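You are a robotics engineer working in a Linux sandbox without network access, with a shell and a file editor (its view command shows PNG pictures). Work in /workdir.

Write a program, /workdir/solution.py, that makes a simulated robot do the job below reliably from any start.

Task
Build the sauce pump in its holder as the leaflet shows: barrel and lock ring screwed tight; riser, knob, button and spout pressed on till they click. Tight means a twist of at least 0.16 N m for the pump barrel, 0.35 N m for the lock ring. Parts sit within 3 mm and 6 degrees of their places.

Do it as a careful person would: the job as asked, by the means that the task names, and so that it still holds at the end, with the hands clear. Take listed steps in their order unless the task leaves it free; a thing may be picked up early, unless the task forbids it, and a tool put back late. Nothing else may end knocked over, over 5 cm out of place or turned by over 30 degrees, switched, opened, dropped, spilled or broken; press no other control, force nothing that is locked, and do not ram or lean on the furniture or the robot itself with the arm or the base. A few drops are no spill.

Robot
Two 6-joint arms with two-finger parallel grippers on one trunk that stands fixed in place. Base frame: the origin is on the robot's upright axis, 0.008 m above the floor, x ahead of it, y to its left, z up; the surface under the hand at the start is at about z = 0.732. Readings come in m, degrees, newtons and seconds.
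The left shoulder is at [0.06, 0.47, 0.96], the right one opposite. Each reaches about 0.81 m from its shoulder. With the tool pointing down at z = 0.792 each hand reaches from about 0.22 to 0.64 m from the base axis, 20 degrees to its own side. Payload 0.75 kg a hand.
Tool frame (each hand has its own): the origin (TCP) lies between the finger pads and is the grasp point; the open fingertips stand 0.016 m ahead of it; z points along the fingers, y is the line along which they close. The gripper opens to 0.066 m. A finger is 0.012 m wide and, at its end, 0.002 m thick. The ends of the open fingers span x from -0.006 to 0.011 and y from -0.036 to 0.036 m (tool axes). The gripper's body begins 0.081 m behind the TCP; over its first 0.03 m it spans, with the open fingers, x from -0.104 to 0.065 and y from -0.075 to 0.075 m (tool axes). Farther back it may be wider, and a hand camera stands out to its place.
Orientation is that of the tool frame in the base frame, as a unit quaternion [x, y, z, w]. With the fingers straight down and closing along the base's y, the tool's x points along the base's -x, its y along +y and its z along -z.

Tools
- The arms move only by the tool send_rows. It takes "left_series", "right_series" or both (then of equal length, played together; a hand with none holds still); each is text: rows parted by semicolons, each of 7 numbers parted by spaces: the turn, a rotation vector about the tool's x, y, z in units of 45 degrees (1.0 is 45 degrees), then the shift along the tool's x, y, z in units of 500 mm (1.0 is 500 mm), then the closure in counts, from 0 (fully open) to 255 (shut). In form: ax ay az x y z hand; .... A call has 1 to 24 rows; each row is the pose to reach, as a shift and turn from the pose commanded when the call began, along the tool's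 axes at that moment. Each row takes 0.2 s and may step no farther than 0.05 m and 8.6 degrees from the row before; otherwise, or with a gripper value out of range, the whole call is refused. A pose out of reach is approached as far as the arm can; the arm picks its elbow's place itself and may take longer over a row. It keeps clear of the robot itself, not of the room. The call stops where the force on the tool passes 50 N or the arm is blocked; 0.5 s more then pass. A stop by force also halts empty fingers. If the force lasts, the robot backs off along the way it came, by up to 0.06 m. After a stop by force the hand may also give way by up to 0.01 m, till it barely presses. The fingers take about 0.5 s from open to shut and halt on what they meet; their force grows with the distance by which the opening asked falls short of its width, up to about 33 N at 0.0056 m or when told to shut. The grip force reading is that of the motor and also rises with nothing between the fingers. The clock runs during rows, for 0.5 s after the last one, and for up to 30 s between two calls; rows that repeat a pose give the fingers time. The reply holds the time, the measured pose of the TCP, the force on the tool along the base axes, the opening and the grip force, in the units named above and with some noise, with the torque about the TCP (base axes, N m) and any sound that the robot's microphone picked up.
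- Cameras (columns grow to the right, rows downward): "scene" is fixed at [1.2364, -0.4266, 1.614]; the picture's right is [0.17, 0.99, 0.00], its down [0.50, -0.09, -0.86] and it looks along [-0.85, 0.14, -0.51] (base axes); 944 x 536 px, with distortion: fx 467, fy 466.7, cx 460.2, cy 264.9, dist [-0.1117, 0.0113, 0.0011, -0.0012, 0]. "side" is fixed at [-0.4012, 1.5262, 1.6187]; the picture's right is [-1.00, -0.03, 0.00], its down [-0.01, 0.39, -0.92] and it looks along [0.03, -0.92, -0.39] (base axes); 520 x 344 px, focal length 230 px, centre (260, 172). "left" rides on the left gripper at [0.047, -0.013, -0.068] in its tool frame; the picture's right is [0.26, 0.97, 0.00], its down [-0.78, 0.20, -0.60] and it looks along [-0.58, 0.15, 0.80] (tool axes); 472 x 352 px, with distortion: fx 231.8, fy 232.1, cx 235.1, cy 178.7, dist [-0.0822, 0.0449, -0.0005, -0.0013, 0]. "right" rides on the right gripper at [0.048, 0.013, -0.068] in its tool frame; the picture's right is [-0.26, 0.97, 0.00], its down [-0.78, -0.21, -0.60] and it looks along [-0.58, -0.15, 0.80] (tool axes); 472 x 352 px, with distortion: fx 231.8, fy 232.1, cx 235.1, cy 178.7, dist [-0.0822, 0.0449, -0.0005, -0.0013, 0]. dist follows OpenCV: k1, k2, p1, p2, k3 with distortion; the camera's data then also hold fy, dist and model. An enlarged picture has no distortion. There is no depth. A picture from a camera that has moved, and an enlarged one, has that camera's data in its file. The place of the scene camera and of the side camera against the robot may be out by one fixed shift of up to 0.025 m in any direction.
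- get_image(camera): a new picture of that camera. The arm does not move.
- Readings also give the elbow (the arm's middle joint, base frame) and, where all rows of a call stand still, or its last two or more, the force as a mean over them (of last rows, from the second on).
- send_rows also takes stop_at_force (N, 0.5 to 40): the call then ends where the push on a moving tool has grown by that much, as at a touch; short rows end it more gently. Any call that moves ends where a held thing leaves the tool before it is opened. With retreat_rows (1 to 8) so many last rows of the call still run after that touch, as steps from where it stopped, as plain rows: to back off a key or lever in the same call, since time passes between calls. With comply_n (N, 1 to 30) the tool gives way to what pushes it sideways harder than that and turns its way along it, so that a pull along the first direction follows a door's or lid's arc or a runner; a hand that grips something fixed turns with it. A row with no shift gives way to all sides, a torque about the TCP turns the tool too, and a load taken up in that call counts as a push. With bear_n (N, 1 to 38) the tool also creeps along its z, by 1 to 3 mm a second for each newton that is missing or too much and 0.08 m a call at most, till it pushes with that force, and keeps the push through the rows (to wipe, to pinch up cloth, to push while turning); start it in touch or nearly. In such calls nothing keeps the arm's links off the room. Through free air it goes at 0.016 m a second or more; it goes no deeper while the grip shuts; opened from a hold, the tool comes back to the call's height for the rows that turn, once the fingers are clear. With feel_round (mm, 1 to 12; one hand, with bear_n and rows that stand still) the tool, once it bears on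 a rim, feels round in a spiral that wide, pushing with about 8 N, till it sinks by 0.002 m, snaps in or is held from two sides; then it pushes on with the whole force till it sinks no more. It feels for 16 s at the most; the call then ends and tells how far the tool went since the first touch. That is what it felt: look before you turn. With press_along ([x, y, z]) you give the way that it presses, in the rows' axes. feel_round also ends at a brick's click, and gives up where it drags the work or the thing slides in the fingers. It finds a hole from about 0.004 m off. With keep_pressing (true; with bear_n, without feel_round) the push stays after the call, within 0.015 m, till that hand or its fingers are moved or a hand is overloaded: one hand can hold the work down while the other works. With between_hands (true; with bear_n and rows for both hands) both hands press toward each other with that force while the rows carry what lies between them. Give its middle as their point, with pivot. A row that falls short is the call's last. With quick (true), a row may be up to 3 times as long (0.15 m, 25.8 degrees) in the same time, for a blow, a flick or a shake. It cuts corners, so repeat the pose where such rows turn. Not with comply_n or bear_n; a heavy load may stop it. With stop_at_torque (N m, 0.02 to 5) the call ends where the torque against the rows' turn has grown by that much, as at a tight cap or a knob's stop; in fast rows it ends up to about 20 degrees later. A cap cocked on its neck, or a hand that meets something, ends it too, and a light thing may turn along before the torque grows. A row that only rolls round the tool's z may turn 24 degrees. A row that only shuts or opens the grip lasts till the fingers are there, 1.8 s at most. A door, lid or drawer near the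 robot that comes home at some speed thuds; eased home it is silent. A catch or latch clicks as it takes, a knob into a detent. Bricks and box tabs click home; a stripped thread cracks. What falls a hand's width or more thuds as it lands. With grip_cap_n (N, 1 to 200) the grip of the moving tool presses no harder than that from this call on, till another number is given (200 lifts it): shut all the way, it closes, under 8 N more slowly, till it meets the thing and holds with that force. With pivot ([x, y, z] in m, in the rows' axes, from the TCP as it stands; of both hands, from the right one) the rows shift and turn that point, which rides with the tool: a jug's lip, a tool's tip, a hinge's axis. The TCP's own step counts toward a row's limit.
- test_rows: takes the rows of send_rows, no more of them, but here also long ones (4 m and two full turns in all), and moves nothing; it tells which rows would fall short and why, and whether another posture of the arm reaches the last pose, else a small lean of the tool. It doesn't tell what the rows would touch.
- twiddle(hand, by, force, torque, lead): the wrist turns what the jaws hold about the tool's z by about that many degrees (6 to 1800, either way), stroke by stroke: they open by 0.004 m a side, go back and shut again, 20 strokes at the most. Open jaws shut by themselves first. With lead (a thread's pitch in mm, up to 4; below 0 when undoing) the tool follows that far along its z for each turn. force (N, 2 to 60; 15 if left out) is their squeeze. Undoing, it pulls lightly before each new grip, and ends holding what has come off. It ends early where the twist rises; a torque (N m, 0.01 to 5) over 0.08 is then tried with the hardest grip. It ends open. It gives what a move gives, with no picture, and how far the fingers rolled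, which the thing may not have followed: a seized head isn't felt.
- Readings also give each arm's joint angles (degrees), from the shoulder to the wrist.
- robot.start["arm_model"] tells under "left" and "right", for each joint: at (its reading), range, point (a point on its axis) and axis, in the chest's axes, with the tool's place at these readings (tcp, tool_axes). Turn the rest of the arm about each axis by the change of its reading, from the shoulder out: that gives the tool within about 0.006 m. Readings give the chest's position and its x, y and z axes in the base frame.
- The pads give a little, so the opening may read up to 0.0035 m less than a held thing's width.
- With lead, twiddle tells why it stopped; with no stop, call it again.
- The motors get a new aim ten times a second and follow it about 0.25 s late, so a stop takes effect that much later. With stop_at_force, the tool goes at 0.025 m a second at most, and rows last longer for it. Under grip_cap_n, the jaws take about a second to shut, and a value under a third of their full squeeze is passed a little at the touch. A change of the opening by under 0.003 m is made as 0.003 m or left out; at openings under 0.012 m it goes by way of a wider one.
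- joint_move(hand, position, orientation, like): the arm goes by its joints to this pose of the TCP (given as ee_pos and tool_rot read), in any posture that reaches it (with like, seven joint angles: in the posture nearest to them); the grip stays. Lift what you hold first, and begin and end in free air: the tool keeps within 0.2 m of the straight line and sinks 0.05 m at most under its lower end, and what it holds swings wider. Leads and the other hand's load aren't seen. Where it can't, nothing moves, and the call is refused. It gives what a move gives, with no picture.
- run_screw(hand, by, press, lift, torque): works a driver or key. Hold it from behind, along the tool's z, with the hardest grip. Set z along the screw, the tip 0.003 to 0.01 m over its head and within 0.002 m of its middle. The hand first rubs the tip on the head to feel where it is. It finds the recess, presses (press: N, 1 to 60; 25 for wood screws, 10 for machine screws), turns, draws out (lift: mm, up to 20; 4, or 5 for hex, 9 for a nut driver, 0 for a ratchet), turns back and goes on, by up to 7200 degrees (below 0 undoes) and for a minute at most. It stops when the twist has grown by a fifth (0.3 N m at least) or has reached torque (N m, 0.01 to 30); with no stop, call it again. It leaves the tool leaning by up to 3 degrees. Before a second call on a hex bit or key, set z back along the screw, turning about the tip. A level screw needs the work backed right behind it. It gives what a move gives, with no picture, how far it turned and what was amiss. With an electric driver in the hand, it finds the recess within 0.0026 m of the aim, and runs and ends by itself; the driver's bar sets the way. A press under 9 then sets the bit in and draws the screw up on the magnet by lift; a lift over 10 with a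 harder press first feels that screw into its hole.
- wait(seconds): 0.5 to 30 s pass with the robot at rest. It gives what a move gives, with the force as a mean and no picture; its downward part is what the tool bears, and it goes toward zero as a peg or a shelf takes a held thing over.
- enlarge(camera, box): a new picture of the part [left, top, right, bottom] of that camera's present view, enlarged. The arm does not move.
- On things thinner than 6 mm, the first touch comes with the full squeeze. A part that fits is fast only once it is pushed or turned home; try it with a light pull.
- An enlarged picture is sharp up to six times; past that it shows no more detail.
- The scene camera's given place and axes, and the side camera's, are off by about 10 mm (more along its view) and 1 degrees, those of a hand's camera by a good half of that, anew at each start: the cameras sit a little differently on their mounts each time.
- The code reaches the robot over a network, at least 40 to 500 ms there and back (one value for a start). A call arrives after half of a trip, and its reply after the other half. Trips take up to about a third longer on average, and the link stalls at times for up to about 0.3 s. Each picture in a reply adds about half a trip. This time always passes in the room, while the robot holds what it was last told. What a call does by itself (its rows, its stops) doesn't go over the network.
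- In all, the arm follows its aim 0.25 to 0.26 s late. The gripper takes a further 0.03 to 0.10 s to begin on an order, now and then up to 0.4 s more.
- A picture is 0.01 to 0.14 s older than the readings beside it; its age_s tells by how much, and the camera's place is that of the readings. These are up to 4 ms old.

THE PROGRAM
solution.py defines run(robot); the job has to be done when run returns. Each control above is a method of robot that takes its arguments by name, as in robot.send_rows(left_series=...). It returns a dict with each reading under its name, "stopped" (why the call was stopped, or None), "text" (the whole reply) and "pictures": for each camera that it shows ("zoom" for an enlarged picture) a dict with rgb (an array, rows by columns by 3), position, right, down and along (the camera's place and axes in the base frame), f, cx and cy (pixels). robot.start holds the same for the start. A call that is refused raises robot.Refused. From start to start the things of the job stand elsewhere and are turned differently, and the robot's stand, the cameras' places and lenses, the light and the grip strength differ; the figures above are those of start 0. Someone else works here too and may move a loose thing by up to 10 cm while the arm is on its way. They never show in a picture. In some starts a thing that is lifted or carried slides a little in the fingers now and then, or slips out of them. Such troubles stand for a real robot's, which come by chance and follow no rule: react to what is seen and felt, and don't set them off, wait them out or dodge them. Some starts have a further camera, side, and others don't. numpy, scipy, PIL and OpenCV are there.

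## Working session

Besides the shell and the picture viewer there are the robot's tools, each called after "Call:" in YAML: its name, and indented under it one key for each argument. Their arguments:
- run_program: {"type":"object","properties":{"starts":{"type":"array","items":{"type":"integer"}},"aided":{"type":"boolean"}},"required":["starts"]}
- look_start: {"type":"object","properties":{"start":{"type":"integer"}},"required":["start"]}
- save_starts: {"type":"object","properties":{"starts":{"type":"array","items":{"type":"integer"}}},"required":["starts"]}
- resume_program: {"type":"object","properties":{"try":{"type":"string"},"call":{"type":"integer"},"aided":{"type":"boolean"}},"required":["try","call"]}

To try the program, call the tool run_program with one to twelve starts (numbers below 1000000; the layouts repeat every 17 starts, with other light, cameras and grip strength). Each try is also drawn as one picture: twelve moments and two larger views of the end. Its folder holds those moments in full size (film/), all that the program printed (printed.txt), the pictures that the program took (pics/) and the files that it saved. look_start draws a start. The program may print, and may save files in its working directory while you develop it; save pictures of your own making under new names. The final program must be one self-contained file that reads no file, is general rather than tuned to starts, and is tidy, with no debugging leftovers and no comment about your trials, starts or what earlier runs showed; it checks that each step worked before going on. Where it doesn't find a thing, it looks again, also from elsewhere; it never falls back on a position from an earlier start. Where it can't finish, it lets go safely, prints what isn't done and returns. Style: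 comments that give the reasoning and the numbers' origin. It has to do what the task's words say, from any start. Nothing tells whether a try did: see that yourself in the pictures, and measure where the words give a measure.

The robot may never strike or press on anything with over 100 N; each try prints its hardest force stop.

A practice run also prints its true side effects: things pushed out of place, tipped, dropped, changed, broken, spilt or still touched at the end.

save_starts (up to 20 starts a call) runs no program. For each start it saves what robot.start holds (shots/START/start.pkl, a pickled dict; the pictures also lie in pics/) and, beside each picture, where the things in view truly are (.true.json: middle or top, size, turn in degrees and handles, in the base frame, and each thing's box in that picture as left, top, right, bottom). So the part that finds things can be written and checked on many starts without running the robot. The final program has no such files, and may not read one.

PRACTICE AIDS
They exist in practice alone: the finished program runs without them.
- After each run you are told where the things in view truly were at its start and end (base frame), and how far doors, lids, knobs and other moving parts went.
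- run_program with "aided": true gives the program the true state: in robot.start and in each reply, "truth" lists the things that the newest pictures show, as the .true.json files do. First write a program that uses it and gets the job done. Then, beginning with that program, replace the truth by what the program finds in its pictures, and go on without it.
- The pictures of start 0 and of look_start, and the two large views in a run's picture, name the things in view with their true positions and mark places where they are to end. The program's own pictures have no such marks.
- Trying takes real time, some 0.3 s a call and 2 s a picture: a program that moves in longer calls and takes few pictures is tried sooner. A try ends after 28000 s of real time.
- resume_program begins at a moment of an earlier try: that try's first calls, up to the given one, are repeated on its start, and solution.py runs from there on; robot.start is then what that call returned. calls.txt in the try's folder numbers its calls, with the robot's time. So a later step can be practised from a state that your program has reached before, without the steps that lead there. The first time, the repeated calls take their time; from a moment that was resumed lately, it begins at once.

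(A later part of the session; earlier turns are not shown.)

```bash
cd /workdir && cat src/i_find.py src/j_bench.py src/k_search.py
```

```text
# ---------------------------------------------------------------- finding things

def ramp(values, start, end):
    return np.clip((values - start) / (end - start), 0, 1)


def tint(colours, name, neutral):
    """How much a colour is of that name (0 to 1).

    Colours are logarithms of the ratio to the bare table's, so that grey things show the cast given as neutral.
    """
    light, cast = colours.mean(-1), colours[..., ::2] - colours[..., 1:2]
    if neutral is None:
        return np.ones_like(light)
    red, blue = np.moveaxis(cast - neutral, -1, 0)
    plain = ramp(np.hypot(red, blue) - length(neutral), 0.3, 0.1)
    grey = ramp((cast @ neutral + 0.001) / (neutral @ neutral + 0.002), 0.1, 0.6)
    return {"green": lambda: ramp(red + blue, -0.2, -0.45) * ramp(red, -0.02, -0.15),
            "yellow": lambda: ramp(cast[..., 1], 0, -0.15) * ramp(blue, -0.2, -0.35) * ramp(np.abs(red - 0.1), 0.35, 0.2),
            "red": lambda: ramp(red, 0.35, 0.55),
            "blue": lambda: ramp(blue - red, 0.2, 0.4),
            "black": lambda: ramp(light, -0.15, -0.45) * plain,
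            "white": lambda: ramp(light, -0.1, 0.2) * grey * plain,
            "steel": lambda: (0.25 + 0.75 * grey) * plain}[name]()


def seen_from_above(kind, rest, ceiling):
    """What shows from above: points and directions of the level lines, points of the faces and points just beside."""
    shape, back, chance = kind.shape, inverse(rest), np.random.default_rng(0)
    eyes = apply(back, [rot_z(way) @ rot_y(slant) @ UP for way, slant in ((0, 0), (40, 50), (130, 65), (220, 80), (310, 35))])
    # Glints on a steel tube run like its outlines as seen from the side.
    shiny = kind.colour == "steel" and abs(rest[2, 2]) < 0.5
    points, tangents = (np.vstack(column) for column in
                        zip(*[shape.lines(eye, shape.radius / 40) for eye in eyes[:5 if shiny else 1]]))
    shown = ~shape.hides(points, eyes[0])
    points, tangents = apply(rest, points[shown]), tangents[shown] @ rest[:3, :3].T
    keep = chance.permutation(np.nonzero((points[:, 2] < ceiling) & (np.abs(tangents[:, 2]) < (0.1 if shiny else 0.9)))[0])[:150]
    corners = apply(rest, shape.points)
    columns = np.repeat(chance.uniform(corners.min(0) - 14 * MM, corners.max(0) + 14 * MM, (1500, 1, 3)), 58, axis=1)
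    columns[..., 2] = np.linspace(ceiling, 1 * MM, 58)
    depths = shape.depth(apply(back, columns))
    faces = columns[np.arange(len(columns)), (depths < 0).argmax(1)][depths.min(1) < 0]
    # The holder is known by its black wall, not by its plate.
    faces = faces[faces[:, 2] > 10 * MM] if shape is HOLDER.shape else faces
    beside = columns[np.arange(len(columns)), depths.argmin(1)][np.abs(depths.min(1) - 10 * MM) < 4 * MM]
    return points[keep], np.arctan2(tangents[keep, 1], tangents[keep, 0]), faces[:48], beside[:48]


class Chart:
    """The table seen from above, merged from many views.

    Each view is laid on a stack of level planes. A thing's level edges fall together only on the plane at their own
    height, where they add up, while shadows, glints and edges at other heights blur away.
    """
    CELL, LAYER, LAYERS = 1.5 * MM, 4 * MM, 15
    CEILING = (LAYERS - 1) * LAYER

    def __init__(self, views, table, low, high):
        self.views, self.table, self.low = views, table, np.array(low)
        size = 8 * np.ceil((np.array(high) - low) / self.CELL / 8).astype(int)
        self.edges = np.zeros((self.LAYERS, *size, 2), np.float32)
        self.colours = np.zeros((self.LAYERS, *size, 3), np.float32)
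        self.seen = np.zeros((self.LAYERS, *size), np.float32)
        coarse = self.low + (np.stack(np.indices(size // 8), -1) * 8 + 3.5) * self.CELL
        for view in views:
            self.add(view, coarse)
        self.edges /= self.seen[..., None] + 0.3
        self.colours /= self.seen[..., None] + 1e-6
        self.colours = self.colours.astype(np.float16)
        self.sharp = self.edges.view(np.complex64)[..., 0]
        self.soft = np.empty_like(self.sharp)
        for layer, soft in zip(self.edges, self.soft):
            soft[:] = cv2.GaussianBlur(layer, (0, 0), 2.2).view(np.complex64)[..., 0]
            layer[:] = cv2.GaussianBlur(layer, (0, 0), 0.6)
        self.open = (self.seen[2] > 0.1).astype(np.float32)
        del self.seen

    def add(self, view, coarse):
        clear = view.clear().astype(np.float32)
        picture = np.dstack([view.rgb.astype(np.float32), clear])
        for layer in range(self.LAYERS):
            grid = np.dstack([coarse, np.full(coarse.shape[:2], self.table + layer * self.LAYER)])
            pixels, away = view.project(grid), np.linalg.norm(grid - view.eye, axis=-1)
            # Steep, near views show a thing most as it looks from above.
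            weight = np.clip(((view.eye[2] - grid[..., 2]) / away - 0.6) / 0.3, 0, 1) * np.minimum(0.3 / away, 1) ** 2
            rows, columns = np.nonzero(weight * view.contains(pixels, -10))
            if not len(rows):
                continue
            part = np.s_[rows.min():rows.max() + 1, columns.min():columns.max() + 1]
            cells = layer, *[slice(8 * span.start, 8 * span.stop) for span in part]
            pixels, weight = (cv2.resize(a[part].astype(np.float32), None, fx=8, fy=8) for a in (pixels, weight))
            flat = sample(picture, pixels)
            weight *= cv2.erode(flat[..., 3], np.ones((5, 5)), borderValue=0)
            if layer == 0:
                bare = np.median(flat[::4, ::4, :3][weight[::4, ::4] > 0], axis=0) if weight[::4, ::4].any() else None
            if bare is None:
                return
            field = edge_field(flat[..., :3])
            self.edges[cells] += field * (weight / (np.hypot(field[..., 0], field[..., 1]) + 0.35))[..., None]
            self.colours[cells] += np.log((flat[..., :3] + 8) / (bare + 8)) * weight[..., None]
            self.seen[cells] += weight

    def best_views(self, point, count=4):
        """The views that show a point nearest and steepest, the best one last."""
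        showing = [view for view in self.views if view.contains(view.project(point), 15) and not any(
            shape.hides(apply(inverse(place), [point]), apply(inverse(place), view.eye)) for shape, place in view.hiders)]
        return sorted(showing, key=lambda view: (view.eye[2] - point[2]) / length(view.eye - point) ** 2)[-count:]

    def cells(self, points):
        """Steps through the flattened stack that make up these offsets."""
        rows, columns = self.open.shape
        steps = np.round(points / [self.CELL, self.CELL, self.LAYER]).astype(int)
        return (steps[..., 2] * rows + steps[..., 0]) * columns + steps[..., 1]

    def erase(self, kind, place):
        """Take a known thing out, so that it passes for nothing else. What may lie on it still shows."""
        corners = (apply(place, kind.shape.points)[:, :2] - self.low) / self.CELL
        mask = cv2.fillConvexPoly(np.zeros(self.open.shape, np.uint8),
                                  cv2.convexHull(corners[:, ::-1].round().astype(np.int32)), 1)
        rows, columns = np.nonzero(cv2.dilate(mask, cv2.getStructuringElement(cv2.MORPH_ELLIPSE, (7, 7))))
        carries = kind in CARRIERS
        self.open[rows, columns] = np.minimum(self.open[rows, columns], 0.6 * carries)
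        if carries:
            lines = apply(place, kind.shape.lines(apply(inverse(place), place[:3, 3] + UP), self.CELL)[0])
            # On a plane above or below it, an edge is smeared by about a third of the difference in height.
            tree = cKDTree((lines - np.r_[self.low, self.table]) * [1, 1, 0.15])
            for layer in range(self.LAYERS):
                spots = np.c_[rows * self.CELL, columns * self.CELL, np.full(len(rows), 0.15 * layer * self.LAYER)]
                near = tree.query(spots, distance_upper_bound=5 * MM)[0]
                self.sharp[layer, rows, columns] *= near > 3 * MM
                self.soft[layer, rows, columns] *= near > 4.5 * MM

    def cast_of(self, kind, place):
        """The cast that a white or steel thing shows."""
        rest = shifted(place, -np.r_[place[:2, 3], self.table])
        faces = seen_from_above(kind, rest, self.CEILING)[2] + np.r_[place[:2, 3] - self.low, 0]
        colour = np.median(self.colours.reshape(-1, 3).take(self.cells(faces), axis=0, mode="clip"), axis=0)
        return (colour[::2] - colour[1]).astype(np.float32)

    def match(self, edges, tints, pattern, spots, yaw, share=1):
        """How well a pattern, turned by yaw, fits at each of these spots (offsets from the chart's corner)."""
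        points, angles, faces, beside = (column[:int(share * len(column)) + 1] for column in pattern)
        lines, inner, outer = (field.take(self.cells(spots)[:, None] + self.cells(marks @ rot_z(yaw).T), mode="clip")
                               for field, marks in ((edges, points), (tints, faces), (tints, beside)))
        lines = (lines @ np.exp(2j * (angles + np.radians(yaw))).astype(np.complex64)).real / len(angles)
        return (lines + 0.1) * (inner.mean(1) - 0.6 * outer.mean(1)).clip(0)

    def guesses(self, kind, rests, allowed, neutral, most=12):
        """The best poses for a kind, with their scores. allowed(points) tells where its middle may be."""
        tints = np.array([np.minimum(tint(layer.astype(np.float32), kind.colour, neutral), self.open)
                          for layer in self.colours], np.float32)
        grid = np.argwhere(self.open[::4, ::4]) * 4 * self.CELL
        grid = np.c_[grid, np.zeros(len(grid))]
        corner = np.r_[self.low, self.table]
        grid = grid[allowed(corner + grid)]
        near = (np.argwhere(np.ones((7, 7, 3))) - [3, 3, 0]) * [self.CELL, self.CELL, self.LAYER]
        found = []
        for rest in rests if len(grid) else ():
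            pattern = seen_from_above(kind, rest, self.CEILING)
            turns = kind.symmetry == "none" or abs(rest[2, 2]) < 0.99
            step = min(12, np.degrees(9 * MM / kind.shape.radius))
            yaws = np.arange(0, 360, step) if turns else [0]
            scores = np.array([self.match(self.soft, tints, pattern, grid, yaw, 0.33) for yaw in yaws])
            for _ in range(4 * most):
                i, j = np.unravel_index(scores.argmax(), scores.shape)
                if scores[i, j] <= 0:
                    break
                scores[np.ix_(np.abs(wrap(np.array(yaws) - yaws[i])) < 2.5 * step,
                              np.abs(grid - grid[j]).max(1) < 0.4 * kind.shape.radius + 4 * MM)] = 0
                fine = yaws[i] + step * np.array([-0.5, -0.25, 0, 0.25, 0.5] if turns else [0])
                close = np.array([self.match(self.sharp, tints, pattern, grid[j] + near, yaw) for yaw in fine])
                # Most things lie on the table itself rather than on the board or on the holder's plate.
                close *= 1 - 15 * near[:, 2]
                a, b = np.unravel_index(close.argmax(), close.shape)
                found.append((close[a, b], pose(rot_z(fine[a]), corner + grid[j] + near[b]) @ rest))
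        best = []
        for score, place in sorted(found, key=lambda entry: -entry[0]):
            if all(kind.apart(place, other) > 0.3 * kind.shape.radius + 4 * MM for _, other in best):
                best.append((score, place))
        return best[:most]

    def sparkles(self, neutral, allowed, most=8):
        """Guesses for a ball on the open table. Its outline hardly shows, but it is a small spot of high contrast."""
        colours = self.colours[2].astype(np.float32)
        contrast = np.linalg.norm(colours - cv2.GaussianBlur(colours, (0, 0), 2.5), axis=-1)
        radii = np.hypot(*np.mgrid[-12:13, -12:13]) * self.CELL
        disc, around = (mask / mask.sum() for mask in (radii <= 8 * MM, np.abs(radii - 15 * MM) <= 3 * MM))
        scores = (cv2.filter2D(contrast, -1, disc - 2 * around) * (self.open == 1)
                  * cv2.filter2D(tint(colours, "steel", neutral), -1, disc))
        cells = np.argwhere((scores == cv2.dilate(scores, np.ones((11, 11)))) & (scores > 0))
        spots = np.c_[self.low + cells * self.CELL, np.full(len(cells), self.table)]
        found = [(2 * scores[tuple(cell)], pose(position=spot)) for cell, spot in zip(cells, spots) if allowed(spot[None])]
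        return sorted(found, key=lambda entry: -entry[0])[:most]


# ---------------------------------------------------------------- moving about and looking

SAFE = 20 * MM  # kept from all things on the way; the arm cuts corners by up to 15 mm
FLOOR = 40 * MM  # a further height kept on the way: together they clear a lying barrel that someone has moved


class Thing:
    def __init__(self, kind, place):
        self.kind, self.shape, self.place, self.views = kind, kind.shape, kind.like(place), []

    @property
    def middle(self):
        return apply(self.place, self.shape.middle)

    @property
    def skin(self):
        return apply(self.place, self.shape.skin)


def strain(q):
    """A cost for postures near the joints' limits, where the arm is least exact and has no room to correct."""
    _, _, elbow, forearm, wrist, roll = np.moveaxis(np.abs(np.degrees(q)), -1, 0)
    excess = [(50 - elbow) / 18, (forearm - 60) / 35, (35 - wrist) / 15, (wrist - 103) / 14, (roll - 150) / 18]
    return (np.maximum(excess, 0) ** 2).sum(0)


def hand_clearance(points, gap):
    """Least distances of the fingers and of the gripper's body from points in tool axes."""
    folded = np.stack([points[..., 0], np.abs(points[..., 1]) - gap / 2, points[..., 2]], -1)
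    return FINGERS[1].depth(folded).min(-1, initial=1), HAND_BODY.depth(points).min(-1, initial=1)


def hand_corners(gap):
    return np.vstack([apply(place, shape.points) for shape, place in fingers_at(np.eye(4), gap)])


class Bench:
    """The arms and what is known to lie on the table. One arm works at a time while the other is parked."""

    def __init__(self, robot):
        self.arms = [Arm(robot, "left"), Arm(robot, "right")]
        self.table, self.neutral, self.things, self.working = 0.738, None, [], None
        self.held, self.grip, self.width = None, None, None

    def obstacles(self, *but):
        return np.vstack([np.zeros((0, 3))] + [thing.skin for thing in self.things if thing not in (self.held, *but)])

    def hiders(self, *but):
        return [(thing.shape, thing.place) for thing in self.things if thing not in but]

    def clearance(self, arm, q, points, floor=FLOOR):
        """The least distance of an arm and its load from these points and from the level floor above the table."""
        tool, joints, _ = arm.chain(q)
        local = apply(inverse(tool), points)
        local = local[np.linalg.norm(local + [0, 0, 0.06], axis=1) < 0.26]
        corners = np.vstack([hand_corners(arm.gap), HAND_BODY.points])
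        forearm = joints[3] - joints[2]
        high = points[points[:, 2] > joints[3, 2] - 0.1] - joints[2]
        high -= np.outer(np.clip(high @ forearm / FOREARM ** 2, 0, 1), forearm)
        gaps = [*hand_clearance(local, arm.gap), np.linalg.norm(high, axis=1).min(initial=1) - 45 * MM]
        if self.held and arm is self.working:
            shape = self.held.shape
            corners = np.vstack([corners, apply(self.grip, shape.skin)])
            local = apply(inverse(self.grip), local)
            gaps.append(shape.depth(local[np.linalg.norm(local - shape.middle, axis=1) < shape.radius + SAFE]).min(initial=1))
        return min(*gaps, (corners @ tool[2, :3]).min() + tool[2, 3] - self.table - floor)

    def raised(self, arm, q, height):
        """The same posture with the tool at least this high, drawn toward the shoulder if the reach needs it."""
        tool = arm.forward(q)
        if tool[2, 3] >= self.table + height:
            return q
        inward = unit((arm.shoulder - tool[:3, 3]) * [1, 1, 0])
        choices, fine = arm.solve([shifted(tool, (self.table + height - tool[2, 3]) * UP + pull * inward)
                                   for pull in np.arange(0, 0.1, 0.01)])
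        fine &= np.abs(choices - q).max(1) < 1.5
        return choices[fine.argmax()] if fine.any() else q - [0, (self.table + height - tool[2, 3]) / 0.5, 0, 0, 0, 0]

    def travel(self, arm, goal):
        """Go to a posture by the lowest way that is free."""
        if self.working not in (None, arm):
            self.travel(self.working, PARKED)
        self.working, points = arm, self.obstacles()
        ends = [(self.clearance(arm, q, points) - 3 * MM, arm.forward(q)[:3, 3]) for q in (arm.q, goal)]
        for height in (0, 0.08, 0.11, 0.14, 0.18, 0.22, 0.27, 0.33, 0.4):
            corners = [arm.q, self.raised(arm, arm.q, height), self.raised(arm, goal, height), goal]
            path = np.vstack([arm.arc(a, b, 0.03) for a, b in zip(corners, corners[1:])])
            # Near its ends the way may be as tight as they are.
            if all(self.clearance(arm, q, points) >= min(SAFE, *[room + 0.25 * length(arm.forward(q)[:3, 3] - end)
                                                                 for room, end in ends]) for q in path):
                break
        else:
            raise Trouble("there is no free way for the arm")
        arm.follow(path)

    def viewpoint(self, arms, thing, slant):
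        """An arm and a posture from which a thing shows at about this slant, from a side not seen yet."""
        middle, points, choices = thing.middle, self.obstacles(), []
        back = max(2.6 * thing.shape.radius - 0.1, 0)
        # Where the thing is to stand in tool axes: ahead of the fingers, or on the side that the camera faces.
        stances = np.array([(0.005, 0, 0.1), (0.005, 0, 0.15), (-0.05, 0, 0.08), (-0.1, 0, 0.06), (-0.08, 0, 0.15)])
        stances += back * unit(stances - [0.047, 0, -0.068])
        for arm in arms:
            outward = bearing(middle - arm.shoulder)
            turns = [tool_pose((0, 0, 0), outward + side, lean, roll - side) for roll in range(-150, 151, 30)
                     for side, lean in ((0, 0), (0, 20), (0, 40), (0, 55), (60, 30), (-60, 30), (180, 20))]
            tools = np.array([shifted(turn, middle - turn[:3, :3] @ stance) for turn in turns for stance in stances])
            q, fine = arm.solve(tools)
            sights = (tools @ arm.mount)[:, :3, 3] - middle
            cost = (strain(q) + np.abs(q - arm.q).max(1) / 3 + 1.5 * (arm is not self.working)
                    + 15 * np.linalg.norm(sights, axis=1) + np.abs(np.degrees(np.arccos(unit(sights)[:, 2])) - slant) / 10)
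            for view in thing.views[-3:]:
                cost += 5 * np.exp(7 * (unit(sights) @ unit(view.eye - middle) - 1))
            choices += [(cost[k], arm, q[k], middle + sights[k]) for k in np.nonzero(fine)[0]]
        best, marks = (np.inf, None, None), thing.skin[::len(thing.skin) // 20 + 1]
        for cost, arm, q, eye in sorted(choices, key=lambda choice: choice[0]):
            if cost >= best[0]:
                break
            if self.clearance(arm, q, points) > SAFE:
                hidden = [shape.hides(apply(inverse(place), marks), apply(inverse(place), eye))
                          for shape, place in self.hiders(thing)]
                best = min(best, (cost + 6 * np.any(hidden, axis=0).mean(), arm, q), key=lambda choice: choice[0])
        if best[1] is None:
            raise Trouble(f"no camera gets a view of the {thing.kind.name}")
        return best[1:]

    def snap(self, arm, thing, margin=8 * MM):
        """A close-up of a thing from where the arm stands."""
        around = margin * np.vstack([np.eye(3), -np.eye(3)])
        thing.views.append(arm.close_up((thing.skin[::5, None] + around).reshape(-1, 3)))

    def look(self, thing, slant, margin=8 * MM):
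        arm, q = self.viewpoint([self.working] if self.held else self.arms, thing, slant)
        self.travel(arm, q)
        self.snap(arm, thing, margin)

    def measure(self, thing, spread, count=2):
        """Fit a thing to its newest close-ups. Returns the share of its lines that were met."""
        place, share = fit(thing.shape, thing.place, thing.views[-count:], spread, hiders=self.hiders(thing))
        thing.place = thing.kind.like(place, thing.place)
        return share


# ---------------------------------------------------------------- taking stock

TABLE_AREA = (0.18, -0.75), (0.86, 0.72)  # all that the arms reach
# Close-ups meet 40 to 75 % of a thing's lines where it is, and a quarter at the most where it is not.
FOUND = 0.3


def sunk(bench, kind, place, *but):
    """How deep a thing would be in the table or in the things known."""
    points = apply(place, kind.shape.skin[::3])
    depths = [shape.depth(apply(inverse(its_place), points)).min() for shape, its_place in bench.hiders(*but)
              if length(apply(its_place, shape.middle) - points.mean(0)) < shape.radius + kind.shape.radius]
    return -min([points[:, 2].min() - bench.table, *depths])


def suspects(bench, kind, chart, rests, carrier):
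    """Rated poses where a thing of this kind may lie, on a carrier or (with None) anywhere."""
    outline_of_carrier = carrier and cKDTree(carrier.skin[:, :2])

    def allowed(points):
        return outline_of_carrier.query(points[:, :2])[0] < 10 * MM if carrier else np.ones(len(points), bool)

    guesses = chart.guesses(kind, rests, allowed, bench.neutral, 8)
    if kind is BALL and not carrier:
        guesses = guesses[:4] + chart.sparkles(bench.neutral, allowed)
    rated = []
    for score, place in guesses:
        if score < 0.4 * guesses[0][0]:
            continue
        views = carrier and carrier.views or chart.best_views(apply(place, kind.shape.middle))
        # What lies on a carrier may lean on its rim.
        place, share = fit(kind.shape, place, views, (4, 4, 4, 6, 6, 6) if carrier else (4, 4, 2, 2, 2, 6),
                           hiders=[(carrier.shape, carrier.place)] if carrier else [])
        rated.append(((share + 0.5 * score) * ramp(sunk(bench, kind, place), 12 * MM, 5 * MM), place))
    return rated


def examine(bench, kind, places):
    """Take two close-ups where these poses lie, and return the thing if one of them proves true."""
    thing = Thing(kind, places[0])
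    try:
        for slant in (15, 40):
            bench.look(thing, slant, 15 * MM)
    except Trouble:
        return None
    if kind.symmetry != "ball" and abs(thing.place[2, 2]) < 0.7:
        # A lying thing is easily taken end for end, and may have rolled.
        places += [turned(thing.place, rot_z(180), thing.middle)]
        places += [places[0] @ pose(rot_z(roll)) for roll in (-14, 14, 28, -28) if kind.symmetry == "none"]
    hiders = bench.hiders()
    fits = [fit(kind.shape, place, thing.views, (5, 5, 3, 4, 4, 6), hiders=hiders) for place in places]
    thing.place = kind.like(max(fits, key=lambda entry: entry[1])[0])
    share = bench.measure(thing, (1.5, 1.5, 1.5, 2, 2, 2))
    log("examined", kind.name, thing.middle.round(3), round(share, 2), round(sunk(bench, kind, thing.place) / MM, 1))
    return thing if share > FOUND and sunk(bench, kind, thing.place) < 4.5 * MM else None


def hunt(bench, kind, chart, rests):
    """A thing of this kind that the chart shows besides those known, or None."""
    rated = suspects(bench, kind, chart, rests, None)
    rating, place = max(rated, key=lambda entry: entry[0], default=(0, None))
    if kind in (LEAFLET, DISH):
        return Thing(kind, place) if rating > 0.35 else None
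    if rating > 0.7 and kind not in (HOLDER, BOARD):
        return Thing(kind, place)
    for carrier in bench.things:
        if carrier.kind in CARRIERS and kind not in (HOLDER, BOARD) and rating < 0.45:
            rated += suspects(bench, kind, chart, rests, carrier)
    places = [place for rating, place in sorted(rated, key=lambda entry: -entry[0]) if rating > 0.15]
    for _ in range(6):
        if not places:
            break
        site = [length(apply(place, kind.shape.middle) - apply(places[0], kind.shape.middle)) < 0.6 * kind.shape.radius + 4 * MM
                for place in places]
        thing = examine(bench, kind, [place for place, here in zip(places, site) if here][:5])
        if thing:
            return thing
        places = [place for place, here in zip(places, site) if not here]
    return None


def sweep(bench):
    """Pictures of the whole table."""
    views = []
    for arm in bench.arms:
        for q in SURVEY:
            bench.travel(arm, q)
            views.append(arm.picture())
    return views


def take_stock(bench):
    """Calibrate, then find the things; the plainest first, so that they no longer pass for the harder ones."""
    for arm in bench.arms:
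        arm.follow(arm.arc(arm.q, PARKED))
    views = sweep(bench)
    bench.table, miss = calibrate(bench.arms, views, bench.table)
    log("calibrated", round(bench.table, 4), round(miss / MM, 2))
    chart = Chart(views, bench.table, *TABLE_AREA)
    # The tall things come before any that need a close look, which brings the hand low.
    for kind in (LID, LEAFLET, PISTON, DISH, BLOCK, HOLDER, BOARD, GUIDE, BUTTON, RING, LOCK_RING, KNOB, SPRING,
                 BARREL, RISER, SPOUT, BALL):
        for _ in range(kind.count):
            thing = hunt(bench, kind, chart, kind.usual_rests())
            log("stock", kind.name, thing and thing.middle.round(3))
            if thing:
                bench.things.append(thing)
                chart.erase(kind, thing.place)
                if kind is LID:
                    bench.neutral = chart.cast_of(kind, thing.place)


def chart_around(bench, point):
    """A chart of the table within 16 cm of a point, from new pictures."""
    views = []
    for offset in ((0, 0), (0.07, 0.07), (0.07, -0.07), (-0.07, -0.07), (-0.07, 0.07)):
        spot = Thing(LID, pose(position=[*(point[:2] + offset), bench.table]))
        try:
            arm, q = bench.viewpoint(bench.arms, spot, 10)
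        except Trouble:
            continue
        bench.travel(arm, q)
        views.append(arm.picture())
    return Chart(views, bench.table, point[:2] - 0.16, point[:2] + 0.16)


def find_again(bench, kind, point=None):
    """Look for a thing that is missing, however it lies: round the point where it was last, then everywhere."""
    for everywhere in (False, True) if point is not None else (True,):
        chart = Chart(sweep(bench), bench.table, *TABLE_AREA) if everywhere else chart_around(bench, point)
        for other in bench.things:
            chart.erase(other.kind, other.place)
        for rests in (kind.usual_rests(), kind.rests):
            thing = hunt(bench, kind, chart, rests)
            if thing:
                bench.things.append(thing)
                return thing
    raise Trouble(f"the {kind.name} is nowhere to be seen")
```

```bash
cd /workdir && cat src/l_plan.py src/m_handle.py
```

```text
# ---------------------------------------------------------------- planning holds
# A part may have to change hands, or to be stood up, on its way to the pump. It is then put down on a free spot of
# the table and taken anew. The cheapest chain of such holds is found by a search.

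PAD_X, TIP_Z = 2.5 * MM, 16 * MM  # the middle of a pad's width, and the fingertips, in tool axes
OPENING = 12 * MM  # how much wider than a part the fingers go round it
SPINS = range(0, 360, 15)


class Pinch:
    """Where the fingers take a part: a point between them, its width there and how far the tips reach beyond it."""

    def __init__(self, point, width, bite, cost=0.0, spins=SPINS):
        self.point, self.width, self.bite = np.array(point) * MM, width * MM, bite * MM
        self.cost, self.spins = cost, spins


PINCHES = {
    BLOCK: [Pinch((0, 0, 26), 55.8, 9, 0, (0, 180)), Pinch((0, 0, 17), 55.8, 9, 1, (0, 180))],
    BALL: [Pinch((0, 0, 8), 16, 6), Pinch((0, 0, 8), 16, 3.5, 1.5)],
    BARREL: [Pinch((0, 0, 81), 53.4, 10), Pinch((0, 0, 46), 43, 10, 0.3)],
    RISER: [Pinch((0, 0, 101), 17.8, 7.5), Pinch((0, 0, 52), 23.8, 9, 0.3)],
    SPRING: [Pinch((0, 0, 37), 34, 8), Pinch((0, 0, 22), 34, 8, 1)],
    PISTON: [Pinch((0, 0, 86), 9, 12), Pinch((0, 0, 45), 9, 5, 1)],
    GUIDE: [Pinch((0, 0, 20), 22, 5), Pinch((0, 0, 12), 41.8, 6, 1.5)],
    LID: [Pinch((22 + 73.3 * np.cos(a), 73.3 * np.sin(a), 10), 2.9, 6.5, 0, (np.degrees(a) + 90, np.degrees(a) - 90))
          for a in np.radians(SPINS)],
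    LOCK_RING: [Pinch((0, 0, 11), 56.4, 6)],
    RING: [Pinch((0, 0, 6), 24, 4), Pinch((0, 0, 7.5), 24, 3, 0.7)],
    KNOB: [Pinch((0, 0, 19), 42, 9)],
    BUTTON: [Pinch((0, 0, 10.5), 25.8, 4), Pinch((0, 0, 11.5), 25.8, 2.5, 0.7)],
    SPOUT: [Pinch((0, 0, 20), 27, 9), Pinch((0, 0, 9), 27, 6, 0.5)]}


@cache
def symmetries(kind):
    """Turns that leave a part as it is."""
    pitches = range(-60, 61, 10) if kind.symmetry == "ball" else [0]
    return np.array([turned(np.eye(4), rot_z(spin) @ rot_y(pitch), kind.shape.middle)
                     for spin in ([0] if kind.symmetry == "none" else SPINS) for pitch in pitches])


@cache
def grips(kind):
    """Poses of the tool in a part's frame, less those that symmetry gives, each with its width and cost."""
    found = []
    for pinch in PINCHES[kind]:
        for spin in pinch.spins if kind.symmetry == "none" else [0]:
            for pitch in [0] if kind.symmetry == "ball" else range(-180, 180, 10):
                tool = tool_pose(pinch.point, spin, pitch) @ pose(position=[-PAD_X, 0, pinch.bite - TIP_Z])
                points = apply(inverse(tool), kind.shape.skin)
                shut, body = hand_clearance(points, pinch.width)
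                wide = hand_clearance(points, min(pinch.width + OPENING, FULL_GAP))[0]
                if shut > -0.6 * MM and wide > 0.5 * MM and body > 10 * MM:
                    found.append((tool, pinch.width, pinch.cost))
    return [np.array(column) for column in zip(*found)]


class Stop:
    """A pose that a part can be let go in, and the rest that it then takes. It comes down from lift above."""

    def __init__(self, place, cost=0.0, lift=0.025, opening=OPENING, rest=None):
        self.place, self.cost, self.lift, self.opening, self.rest = place, cost, lift, opening, rest


def drawn_back(tool, by):
    return tool @ pose(position=[0, 0, -by])


def holds_at(bench, kind, stop, tools, widths, arms):
    """The holds that the arms reach on a part there, as (cost, arm, number of the grip, pose of the tool)."""
    tools = stop.place @ symmetries(kind)[:, None] @ tools
    numbers = np.broadcast_to(np.arange(len(widths)), tools.shape[:2])
    lean, skew = np.degrees(np.arccos(-tools[..., 2, 2].clip(-1, 1))), np.degrees(np.arcsin(tools[..., 2, 1].clip(-1, 1)))
    keep = (lean < 66) & (np.abs(skew) < 25)
    tools, numbers, cost = tools[keep], numbers[keep], (lean[keep] / 35) ** 2 + (skew[keep] / 12) ** 2
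    tips = (tools[:, 2, :3] @ hand_corners(0).T).min(-1) - np.abs(tools[:, 2, 1]) * (widths[numbers] + OPENING) / 2
    body = (tools[:, 2, :3] @ HAND_BODY.points.T).min(-1) - 8 * MM
    room = np.minimum(tips, body) + tools[:, 2, 3] - bench.table
    # A part held far from its centre of mass swings round between the pads.
    lever = np.cross(apply(stop.place, kind.centre) - tools[:, :3, 3] - 8 * MM * tools[:, :3, 2], tools[:, :3, 1])[:, 2]
    cost += 3 * ramp(room, 1.5 * MM, -2 * MM) ** 2 + (lever / (28 * MM)) ** 2
    tools, numbers, cost = (column[room > -2 * MM] for column in (tools, numbers, cost))
    lifted = tools.copy()
    lifted[:, 2, 3] += stop.lift
    found = []
    for arm in arms:
        q, fine = arm.solve(np.array([tools, lifted, drawn_back(tools, 0.04)]))
        total = cost + strain(q).max(0)
        found += [(total[k], arm, numbers[k], tools[k]) for k in np.nonzero(fine.all(0))[0]]
    return found


def crowding(points, tool, width, opening):
    """A cost for things near the hand, shut there and open on its way in and out; None if they are too near."""
    points = points[np.linalg.norm(points - tool[:3, 3] + 0.06 * tool[:3, 2], axis=1) < 0.2]
    wide, room = min(width + opening, FULL_GAP), 1
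    for each, gap in ((tool, wide), (tool, width), (drawn_back(tool, 0.015), wide), (drawn_back(tool, 0.04), wide),
                      (shifted(tool, 0.03 * UP), width)):
        fingers, body = hand_clearance(apply(inverse(each), points), gap)
        room = min(room, fingers, body - 8 * MM)
        if room < 0.3 * MM:
            return None
    return 2 * ramp(room, 8 * MM, 0) ** 2


def free_stops(bench, thing, rests):
    """Stops on free spots of the table, well within reach and away from the holder."""
    spots = np.array([(x, y) for x in np.arange(0.27, 0.62, 0.015) for y in np.arange(-0.42, 0.43, 0.015)])
    room = cKDTree(bench.obstacles(thing)[:, :2]).query(spots)[0]
    # The table's front edge is at x = 0.24 at the most, and the pump's lid will overhang the holder.
    holder = next(other for other in bench.things if other.kind is HOLDER)
    room = np.min([room, spots[:, 0] - 0.21, np.linalg.norm(spots - holder.middle[:2], axis=1) - 0.095], axis=0)
    stops = []
    for rest in rests:
        spare = room - np.linalg.norm(apply(rest, thing.shape.points)[:, :2], axis=1).max()
        merit = np.where(spare > 12 * MM, np.minimum(spare, 0.06) - 0.05 * np.abs(spots[:, 1]) - 0.1 * spots[:, 0], -1)
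        plain = thing.kind.symmetry != "none" and abs(rest[2, 2]) > 0.99
        leanings = thing.kind.leanings(rest)[:2 if plain else None]
        for _ in range(7):
            k = merit.argmax()
            if merit[k] == -1:
                break
            merit[np.linalg.norm(spots - spots[k], axis=1) < 0.07] = -1
            # Each further hold is a risk, and what lies on its side may roll.
            cost = 3 + 2 * ramp(spare[k], 0.05, 0) + 1.5 * (rest[2, 2] < 0.99)
            for leaning in leanings:
                for yaw in [0] if plain and leaning is rest else range(0, 360, 30):
                    spot = pose(rot_z(yaw), [*spots[k], bench.table])
                    stops.append(Stop(spot @ leaning, cost + 0.5 * (leaning is not rest), rest=spot @ rest))
    return stops


def cheapest_chain(bench, thing, goals, stopovers):
    """Dijkstra's search from the part as it is to one of the goals. Returns the cost and the first hold.

    Nodes are stops, and pairs of an arm and a grip. Holds are tested for crowding only once they are the cheapest.
    """
    kind, points = thing.kind, bench.obstacles(thing)
    tools, widths, costs = grips(kind)
    queue, order, links = [], count(), {}

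    def offer(cost, node, first, test):
        heappush(queue, (cost, next(order), node, first, test))

    for stop in [*goals, *stopovers]:
        for cost, arm, number, tool in holds_at(bench, kind, stop, tools, widths, bench.arms):
            links.setdefault((arm, number), []).append((cost + stop.cost, stop, tool, widths[number], stop.opening))
            links.setdefault(stop, []).append((cost + costs[number], (arm, number), tool, widths[number], OPENING))
    if bench.held:
        arm, width = bench.working, bench.width
        for stop in [*goals, *stopovers]:
            for cost, _, _, tool in holds_at(bench, kind, stop, inverse(bench.grip)[None], np.array([width]), [arm]):
                offer(cost + stop.cost, stop, (stop, arm, tool, width), (tool, width, stop.opening))
    else:
        for cost, arm, number, tool in holds_at(bench, kind, Stop(thing.place), tools, widths, bench.arms):
            offer(cost + costs[number], (arm, number), (None, arm, tool, widths[number]), (tool, widths[number], OPENING))
    done = set()
    while queue:
        cost, _, node, first, test = heappop(queue)
        if node in done:
            continue
        if test:
            extra = crowding(points, *test)
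            if extra is not None:
                offer(cost + extra, node, first, None)
        elif node in goals:
            return cost, first
        else:
            done.add(node)
            for more, onward, *test in links.get(node, ()):
                if onward not in done:
                    offer(cost + more, onward, first, test)
    return np.inf, None


def next_hold(bench, thing, goals):
    """What to do next to bring a part to one of the goals: (stop to put it, or None to take it; arm; tool; width)."""
    cost, first = cheapest_chain(bench, thing, goals, [])
    if cost > 4:
        cost, first = cheapest_chain(bench, thing, goals, free_stops(bench, thing, thing.kind.rests))
    log("plan", thing.kind.name, round(cost, 1))
    if first is None:
        raise Trouble(f"the hands find no way to bring the {thing.kind.name} there")
    return first


# ---------------------------------------------------------------- handling parts

def measure_grip(bench):
    """See how the held part lies in the fingers, where it may have slid."""
    arm, thing = bench.working, bench.held
    thing.place, thing.views = arm.tool @ bench.grip, []
    bench.snap(arm, thing)
    tool = thing.views[-1].tool
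    (place, share), (slid, its_share) = (
        fit(thing.shape, tool @ bench.grip, thing.views, spread, tool, bench.hiders(thing))
        for spread in ((1.2, 1.2, 1.2, 2, 2, 2), (4, 1, 4, 3, 9, 3)))
    if its_share > share + 0.05:
        place, share = slid, its_share
    grip = inverse(tool) @ thing.kind.like(place, tool @ bench.grip)
    log(" in hand", round(share, 2), round(its_share, 2), fmt(grip @ inverse(bench.grip)), arm.gap)
    if share < 0.8 * FOUND:
        raise (Lost if arm.gap < 1 * MM else Trouble)("it does not show in the fingers as it should")
    bench.grip, thing.place = grip, arm.tool @ grip


def take(bench, thing, arm, tool, width):
    """Pick a part up, unless a last look shows that it lies too far off for this hold."""
    planned = thing.place
    arm.want_gap(width + OPENING)
    bench.travel(arm, arm.solve(drawn_back(tool, 40 * MM))[0])
    bench.snap(arm, thing)
    share = bench.measure(thing, (3, 3, 0.8, 1, 1, 3), 1)
    log(" hover", round(share, 2), fmt(inverse(planned) @ thing.place))
    if share < FOUND:
        raise Lost("it is no longer there")
    if thing.kind.apart(planned, thing.place) > 5 * MM:
        return
    tool = thing.place @ inverse(planned) @ tool
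    arm.settle(tool, tool[:3, 2], 1.6 * MM)
    # The closing fingers centre the part between them.
    grip = shifted(inverse(arm.tool) @ thing.place, [0, -(inverse(arm.tool) @ tool)[1, 3], 0])
    arm.set_gap(0)
    log(" gap", arm.gap, round(width, 4))
    # The pads give by up to 3.5 mm.
    if not max(width - 4.5 * MM, 0.5 * MM) < arm.gap < width + 1.5 * MM:
        arm.set_gap(width + OPENING)
        raise Lost("the fingers missed it")
    bench.held, bench.grip, bench.width = thing, grip, width
    arm.move(shifted(arm.tool, 30 * MM * UP), 10 * MM)
    measure_grip(bench)


def height_over(bench, place):
    return (bench.working.tool @ bench.grip)[2, 3] - place[2, 3]


def steer(bench, place, poses, force=0):
    """Take the held part through poses over a place, pressing it down. Returns the height that it gets to."""
    bench.working.bear(poses @ inverse(bench.grip), force, bench.grip[:3, 3])
    trace(bench, place)
    return height_over(bench, place)


def glide(bench, place, heights, force=0):
    return steer(bench, place, [shifted(place, height * UP) for height in heights], force)


def sink(bench, place, lowest):
    """Lower the held part over a place until it rests, or is down to lowest. Returns its height.

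    The arm gives by 1 mm for 2 N, so a step of 4 mm that is blocked presses lightly and shows as a lag.
    """
    height, stalls = height_over(bench, place), 0
    while height > lowest and stalls < 2:
        step = 2 * MM if stalls else min(4 * MM, height - lowest + 2 * MM)
        before, height = height, glide(bench, place, height - step * np.array([0.4, 0.7, 0.85, 0.94, 0.98, 1]), 2 * stalls)
        stalls = stalls + 1 if before - height < 0.8 * MM else 0
    trace()
    return height


def rock(bench, place, lowest):
    """Walk a part down a rod that it grips, by rocking it. Under a plain push the soft arm would lunge as it frees."""
    height, force = height_over(bench, place), 6
    outward = unit((place[:3, 3] - bench.working.shoulder) * [1, 1, 0])
    while height > lowest and force < 24:
        here = shifted(place, height * UP)
        poses = [turned(here, rot(outward * np.radians(tilt)), apply(here, bench.held.shape.middle))
                 for tilt in (4, 0, -4, 0) * 4 + (0,)]
        before, height = height, steer(bench, place, poses, force)
        force = force + 2 if before - height < 0.8 * MM else max(force - 1, 5)
        if before - height > 6 * MM:
            break
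    trace()
    if force >= 24:
        raise Trouble("it sticks on the rod")


def peck(bench, place, rim):
    """Find the opening for a part that rests on a rim at this height. Returns the place where it went in.

    It is lifted and set down on the points of a sunflower spiral: sliding it would drag the loose parts along.
    """
    bias = np.zeros(3)
    for k in range(25):
        offset = rot_z(137.5 * k) @ [0.45 * MM * np.sqrt(k), 0, 0]
        spot = shifted(place, offset - bias)
        if glide(bench, spot, rim + MM * np.array([4, 6, 6, 4, 2.5, 1.5, 0.7, 0, -0.7, -1.4, -2.1, -2.8, -3.5])) < rim - 1.5 * MM:
            trace()
            return spot
        bias[:2] += 0.35 * ((bench.working.tool @ bench.grip)[:3, 3] - place[:3, 3] - offset)[:2]
    trace()
    raise Trouble("it does not go in")


def feed(bench, place, lowest, rubbing=(0, 0)):
    """Lower the held part into a place, past all rims and the heights where it rubs. Returns the line it took."""
    spot = place
    for _ in range(10):
        height = sink(bench, spot, lowest)
        if height < 3 * MM:
            return spot
        if rubbing[0] < height < rubbing[1]:
            rock(bench, place, rubbing[0])
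        else:
            spot = peck(bench, place, height)
    raise Trouble("it does not go in")


def let_go(bench, opening=OPENING):
    arm, thing = bench.working, bench.held
    arm.bear([arm.tool] * 2, 0)
    thing.place, thing.views, bench.held = arm.tool @ bench.grip, [], None
    arm.set_gap(bench.width + opening)
    arm.move(drawn_back(arm.tool, 40 * MM), 8 * MM)


def hover(bench, place, height):
    """Carry the held part to this height over a place. Returns False if it has slid so that the hold is no good."""
    arm, before = bench.working, bench.grip
    bench.travel(arm, arm.solve(shifted(place, height * UP) @ inverse(bench.grip))[0])
    measure_grip(bench)
    return bench.held.kind.apart(before, bench.grip) < 3 * MM


def bring(bench, thing, goals):
    """Get a part to hover over one of the goals, by way of stopovers if need be. Returns its pose at that goal."""
    for _ in range(12):
        stop, arm, tool, width = next_hold(bench, thing, goals)
        log("hold", arm.name, "lean", round(angle_between(tool[:3, 2], -UP)), tool[:3, 3],
            "pick" if stop is None else "goal" if stop in goals else "put", np.degrees(arm.solve(tool)[0]).round())
        if stop is None:
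            take(bench, thing, arm, tool, width)
            continue
        place = tool @ bench.grip
        if hover(bench, place, stop.lift):
            if stop in goals:
                return place
            sink(bench, place, -3 * MM)
            let_go(bench)
    raise Trouble("it keeps shifting")
```

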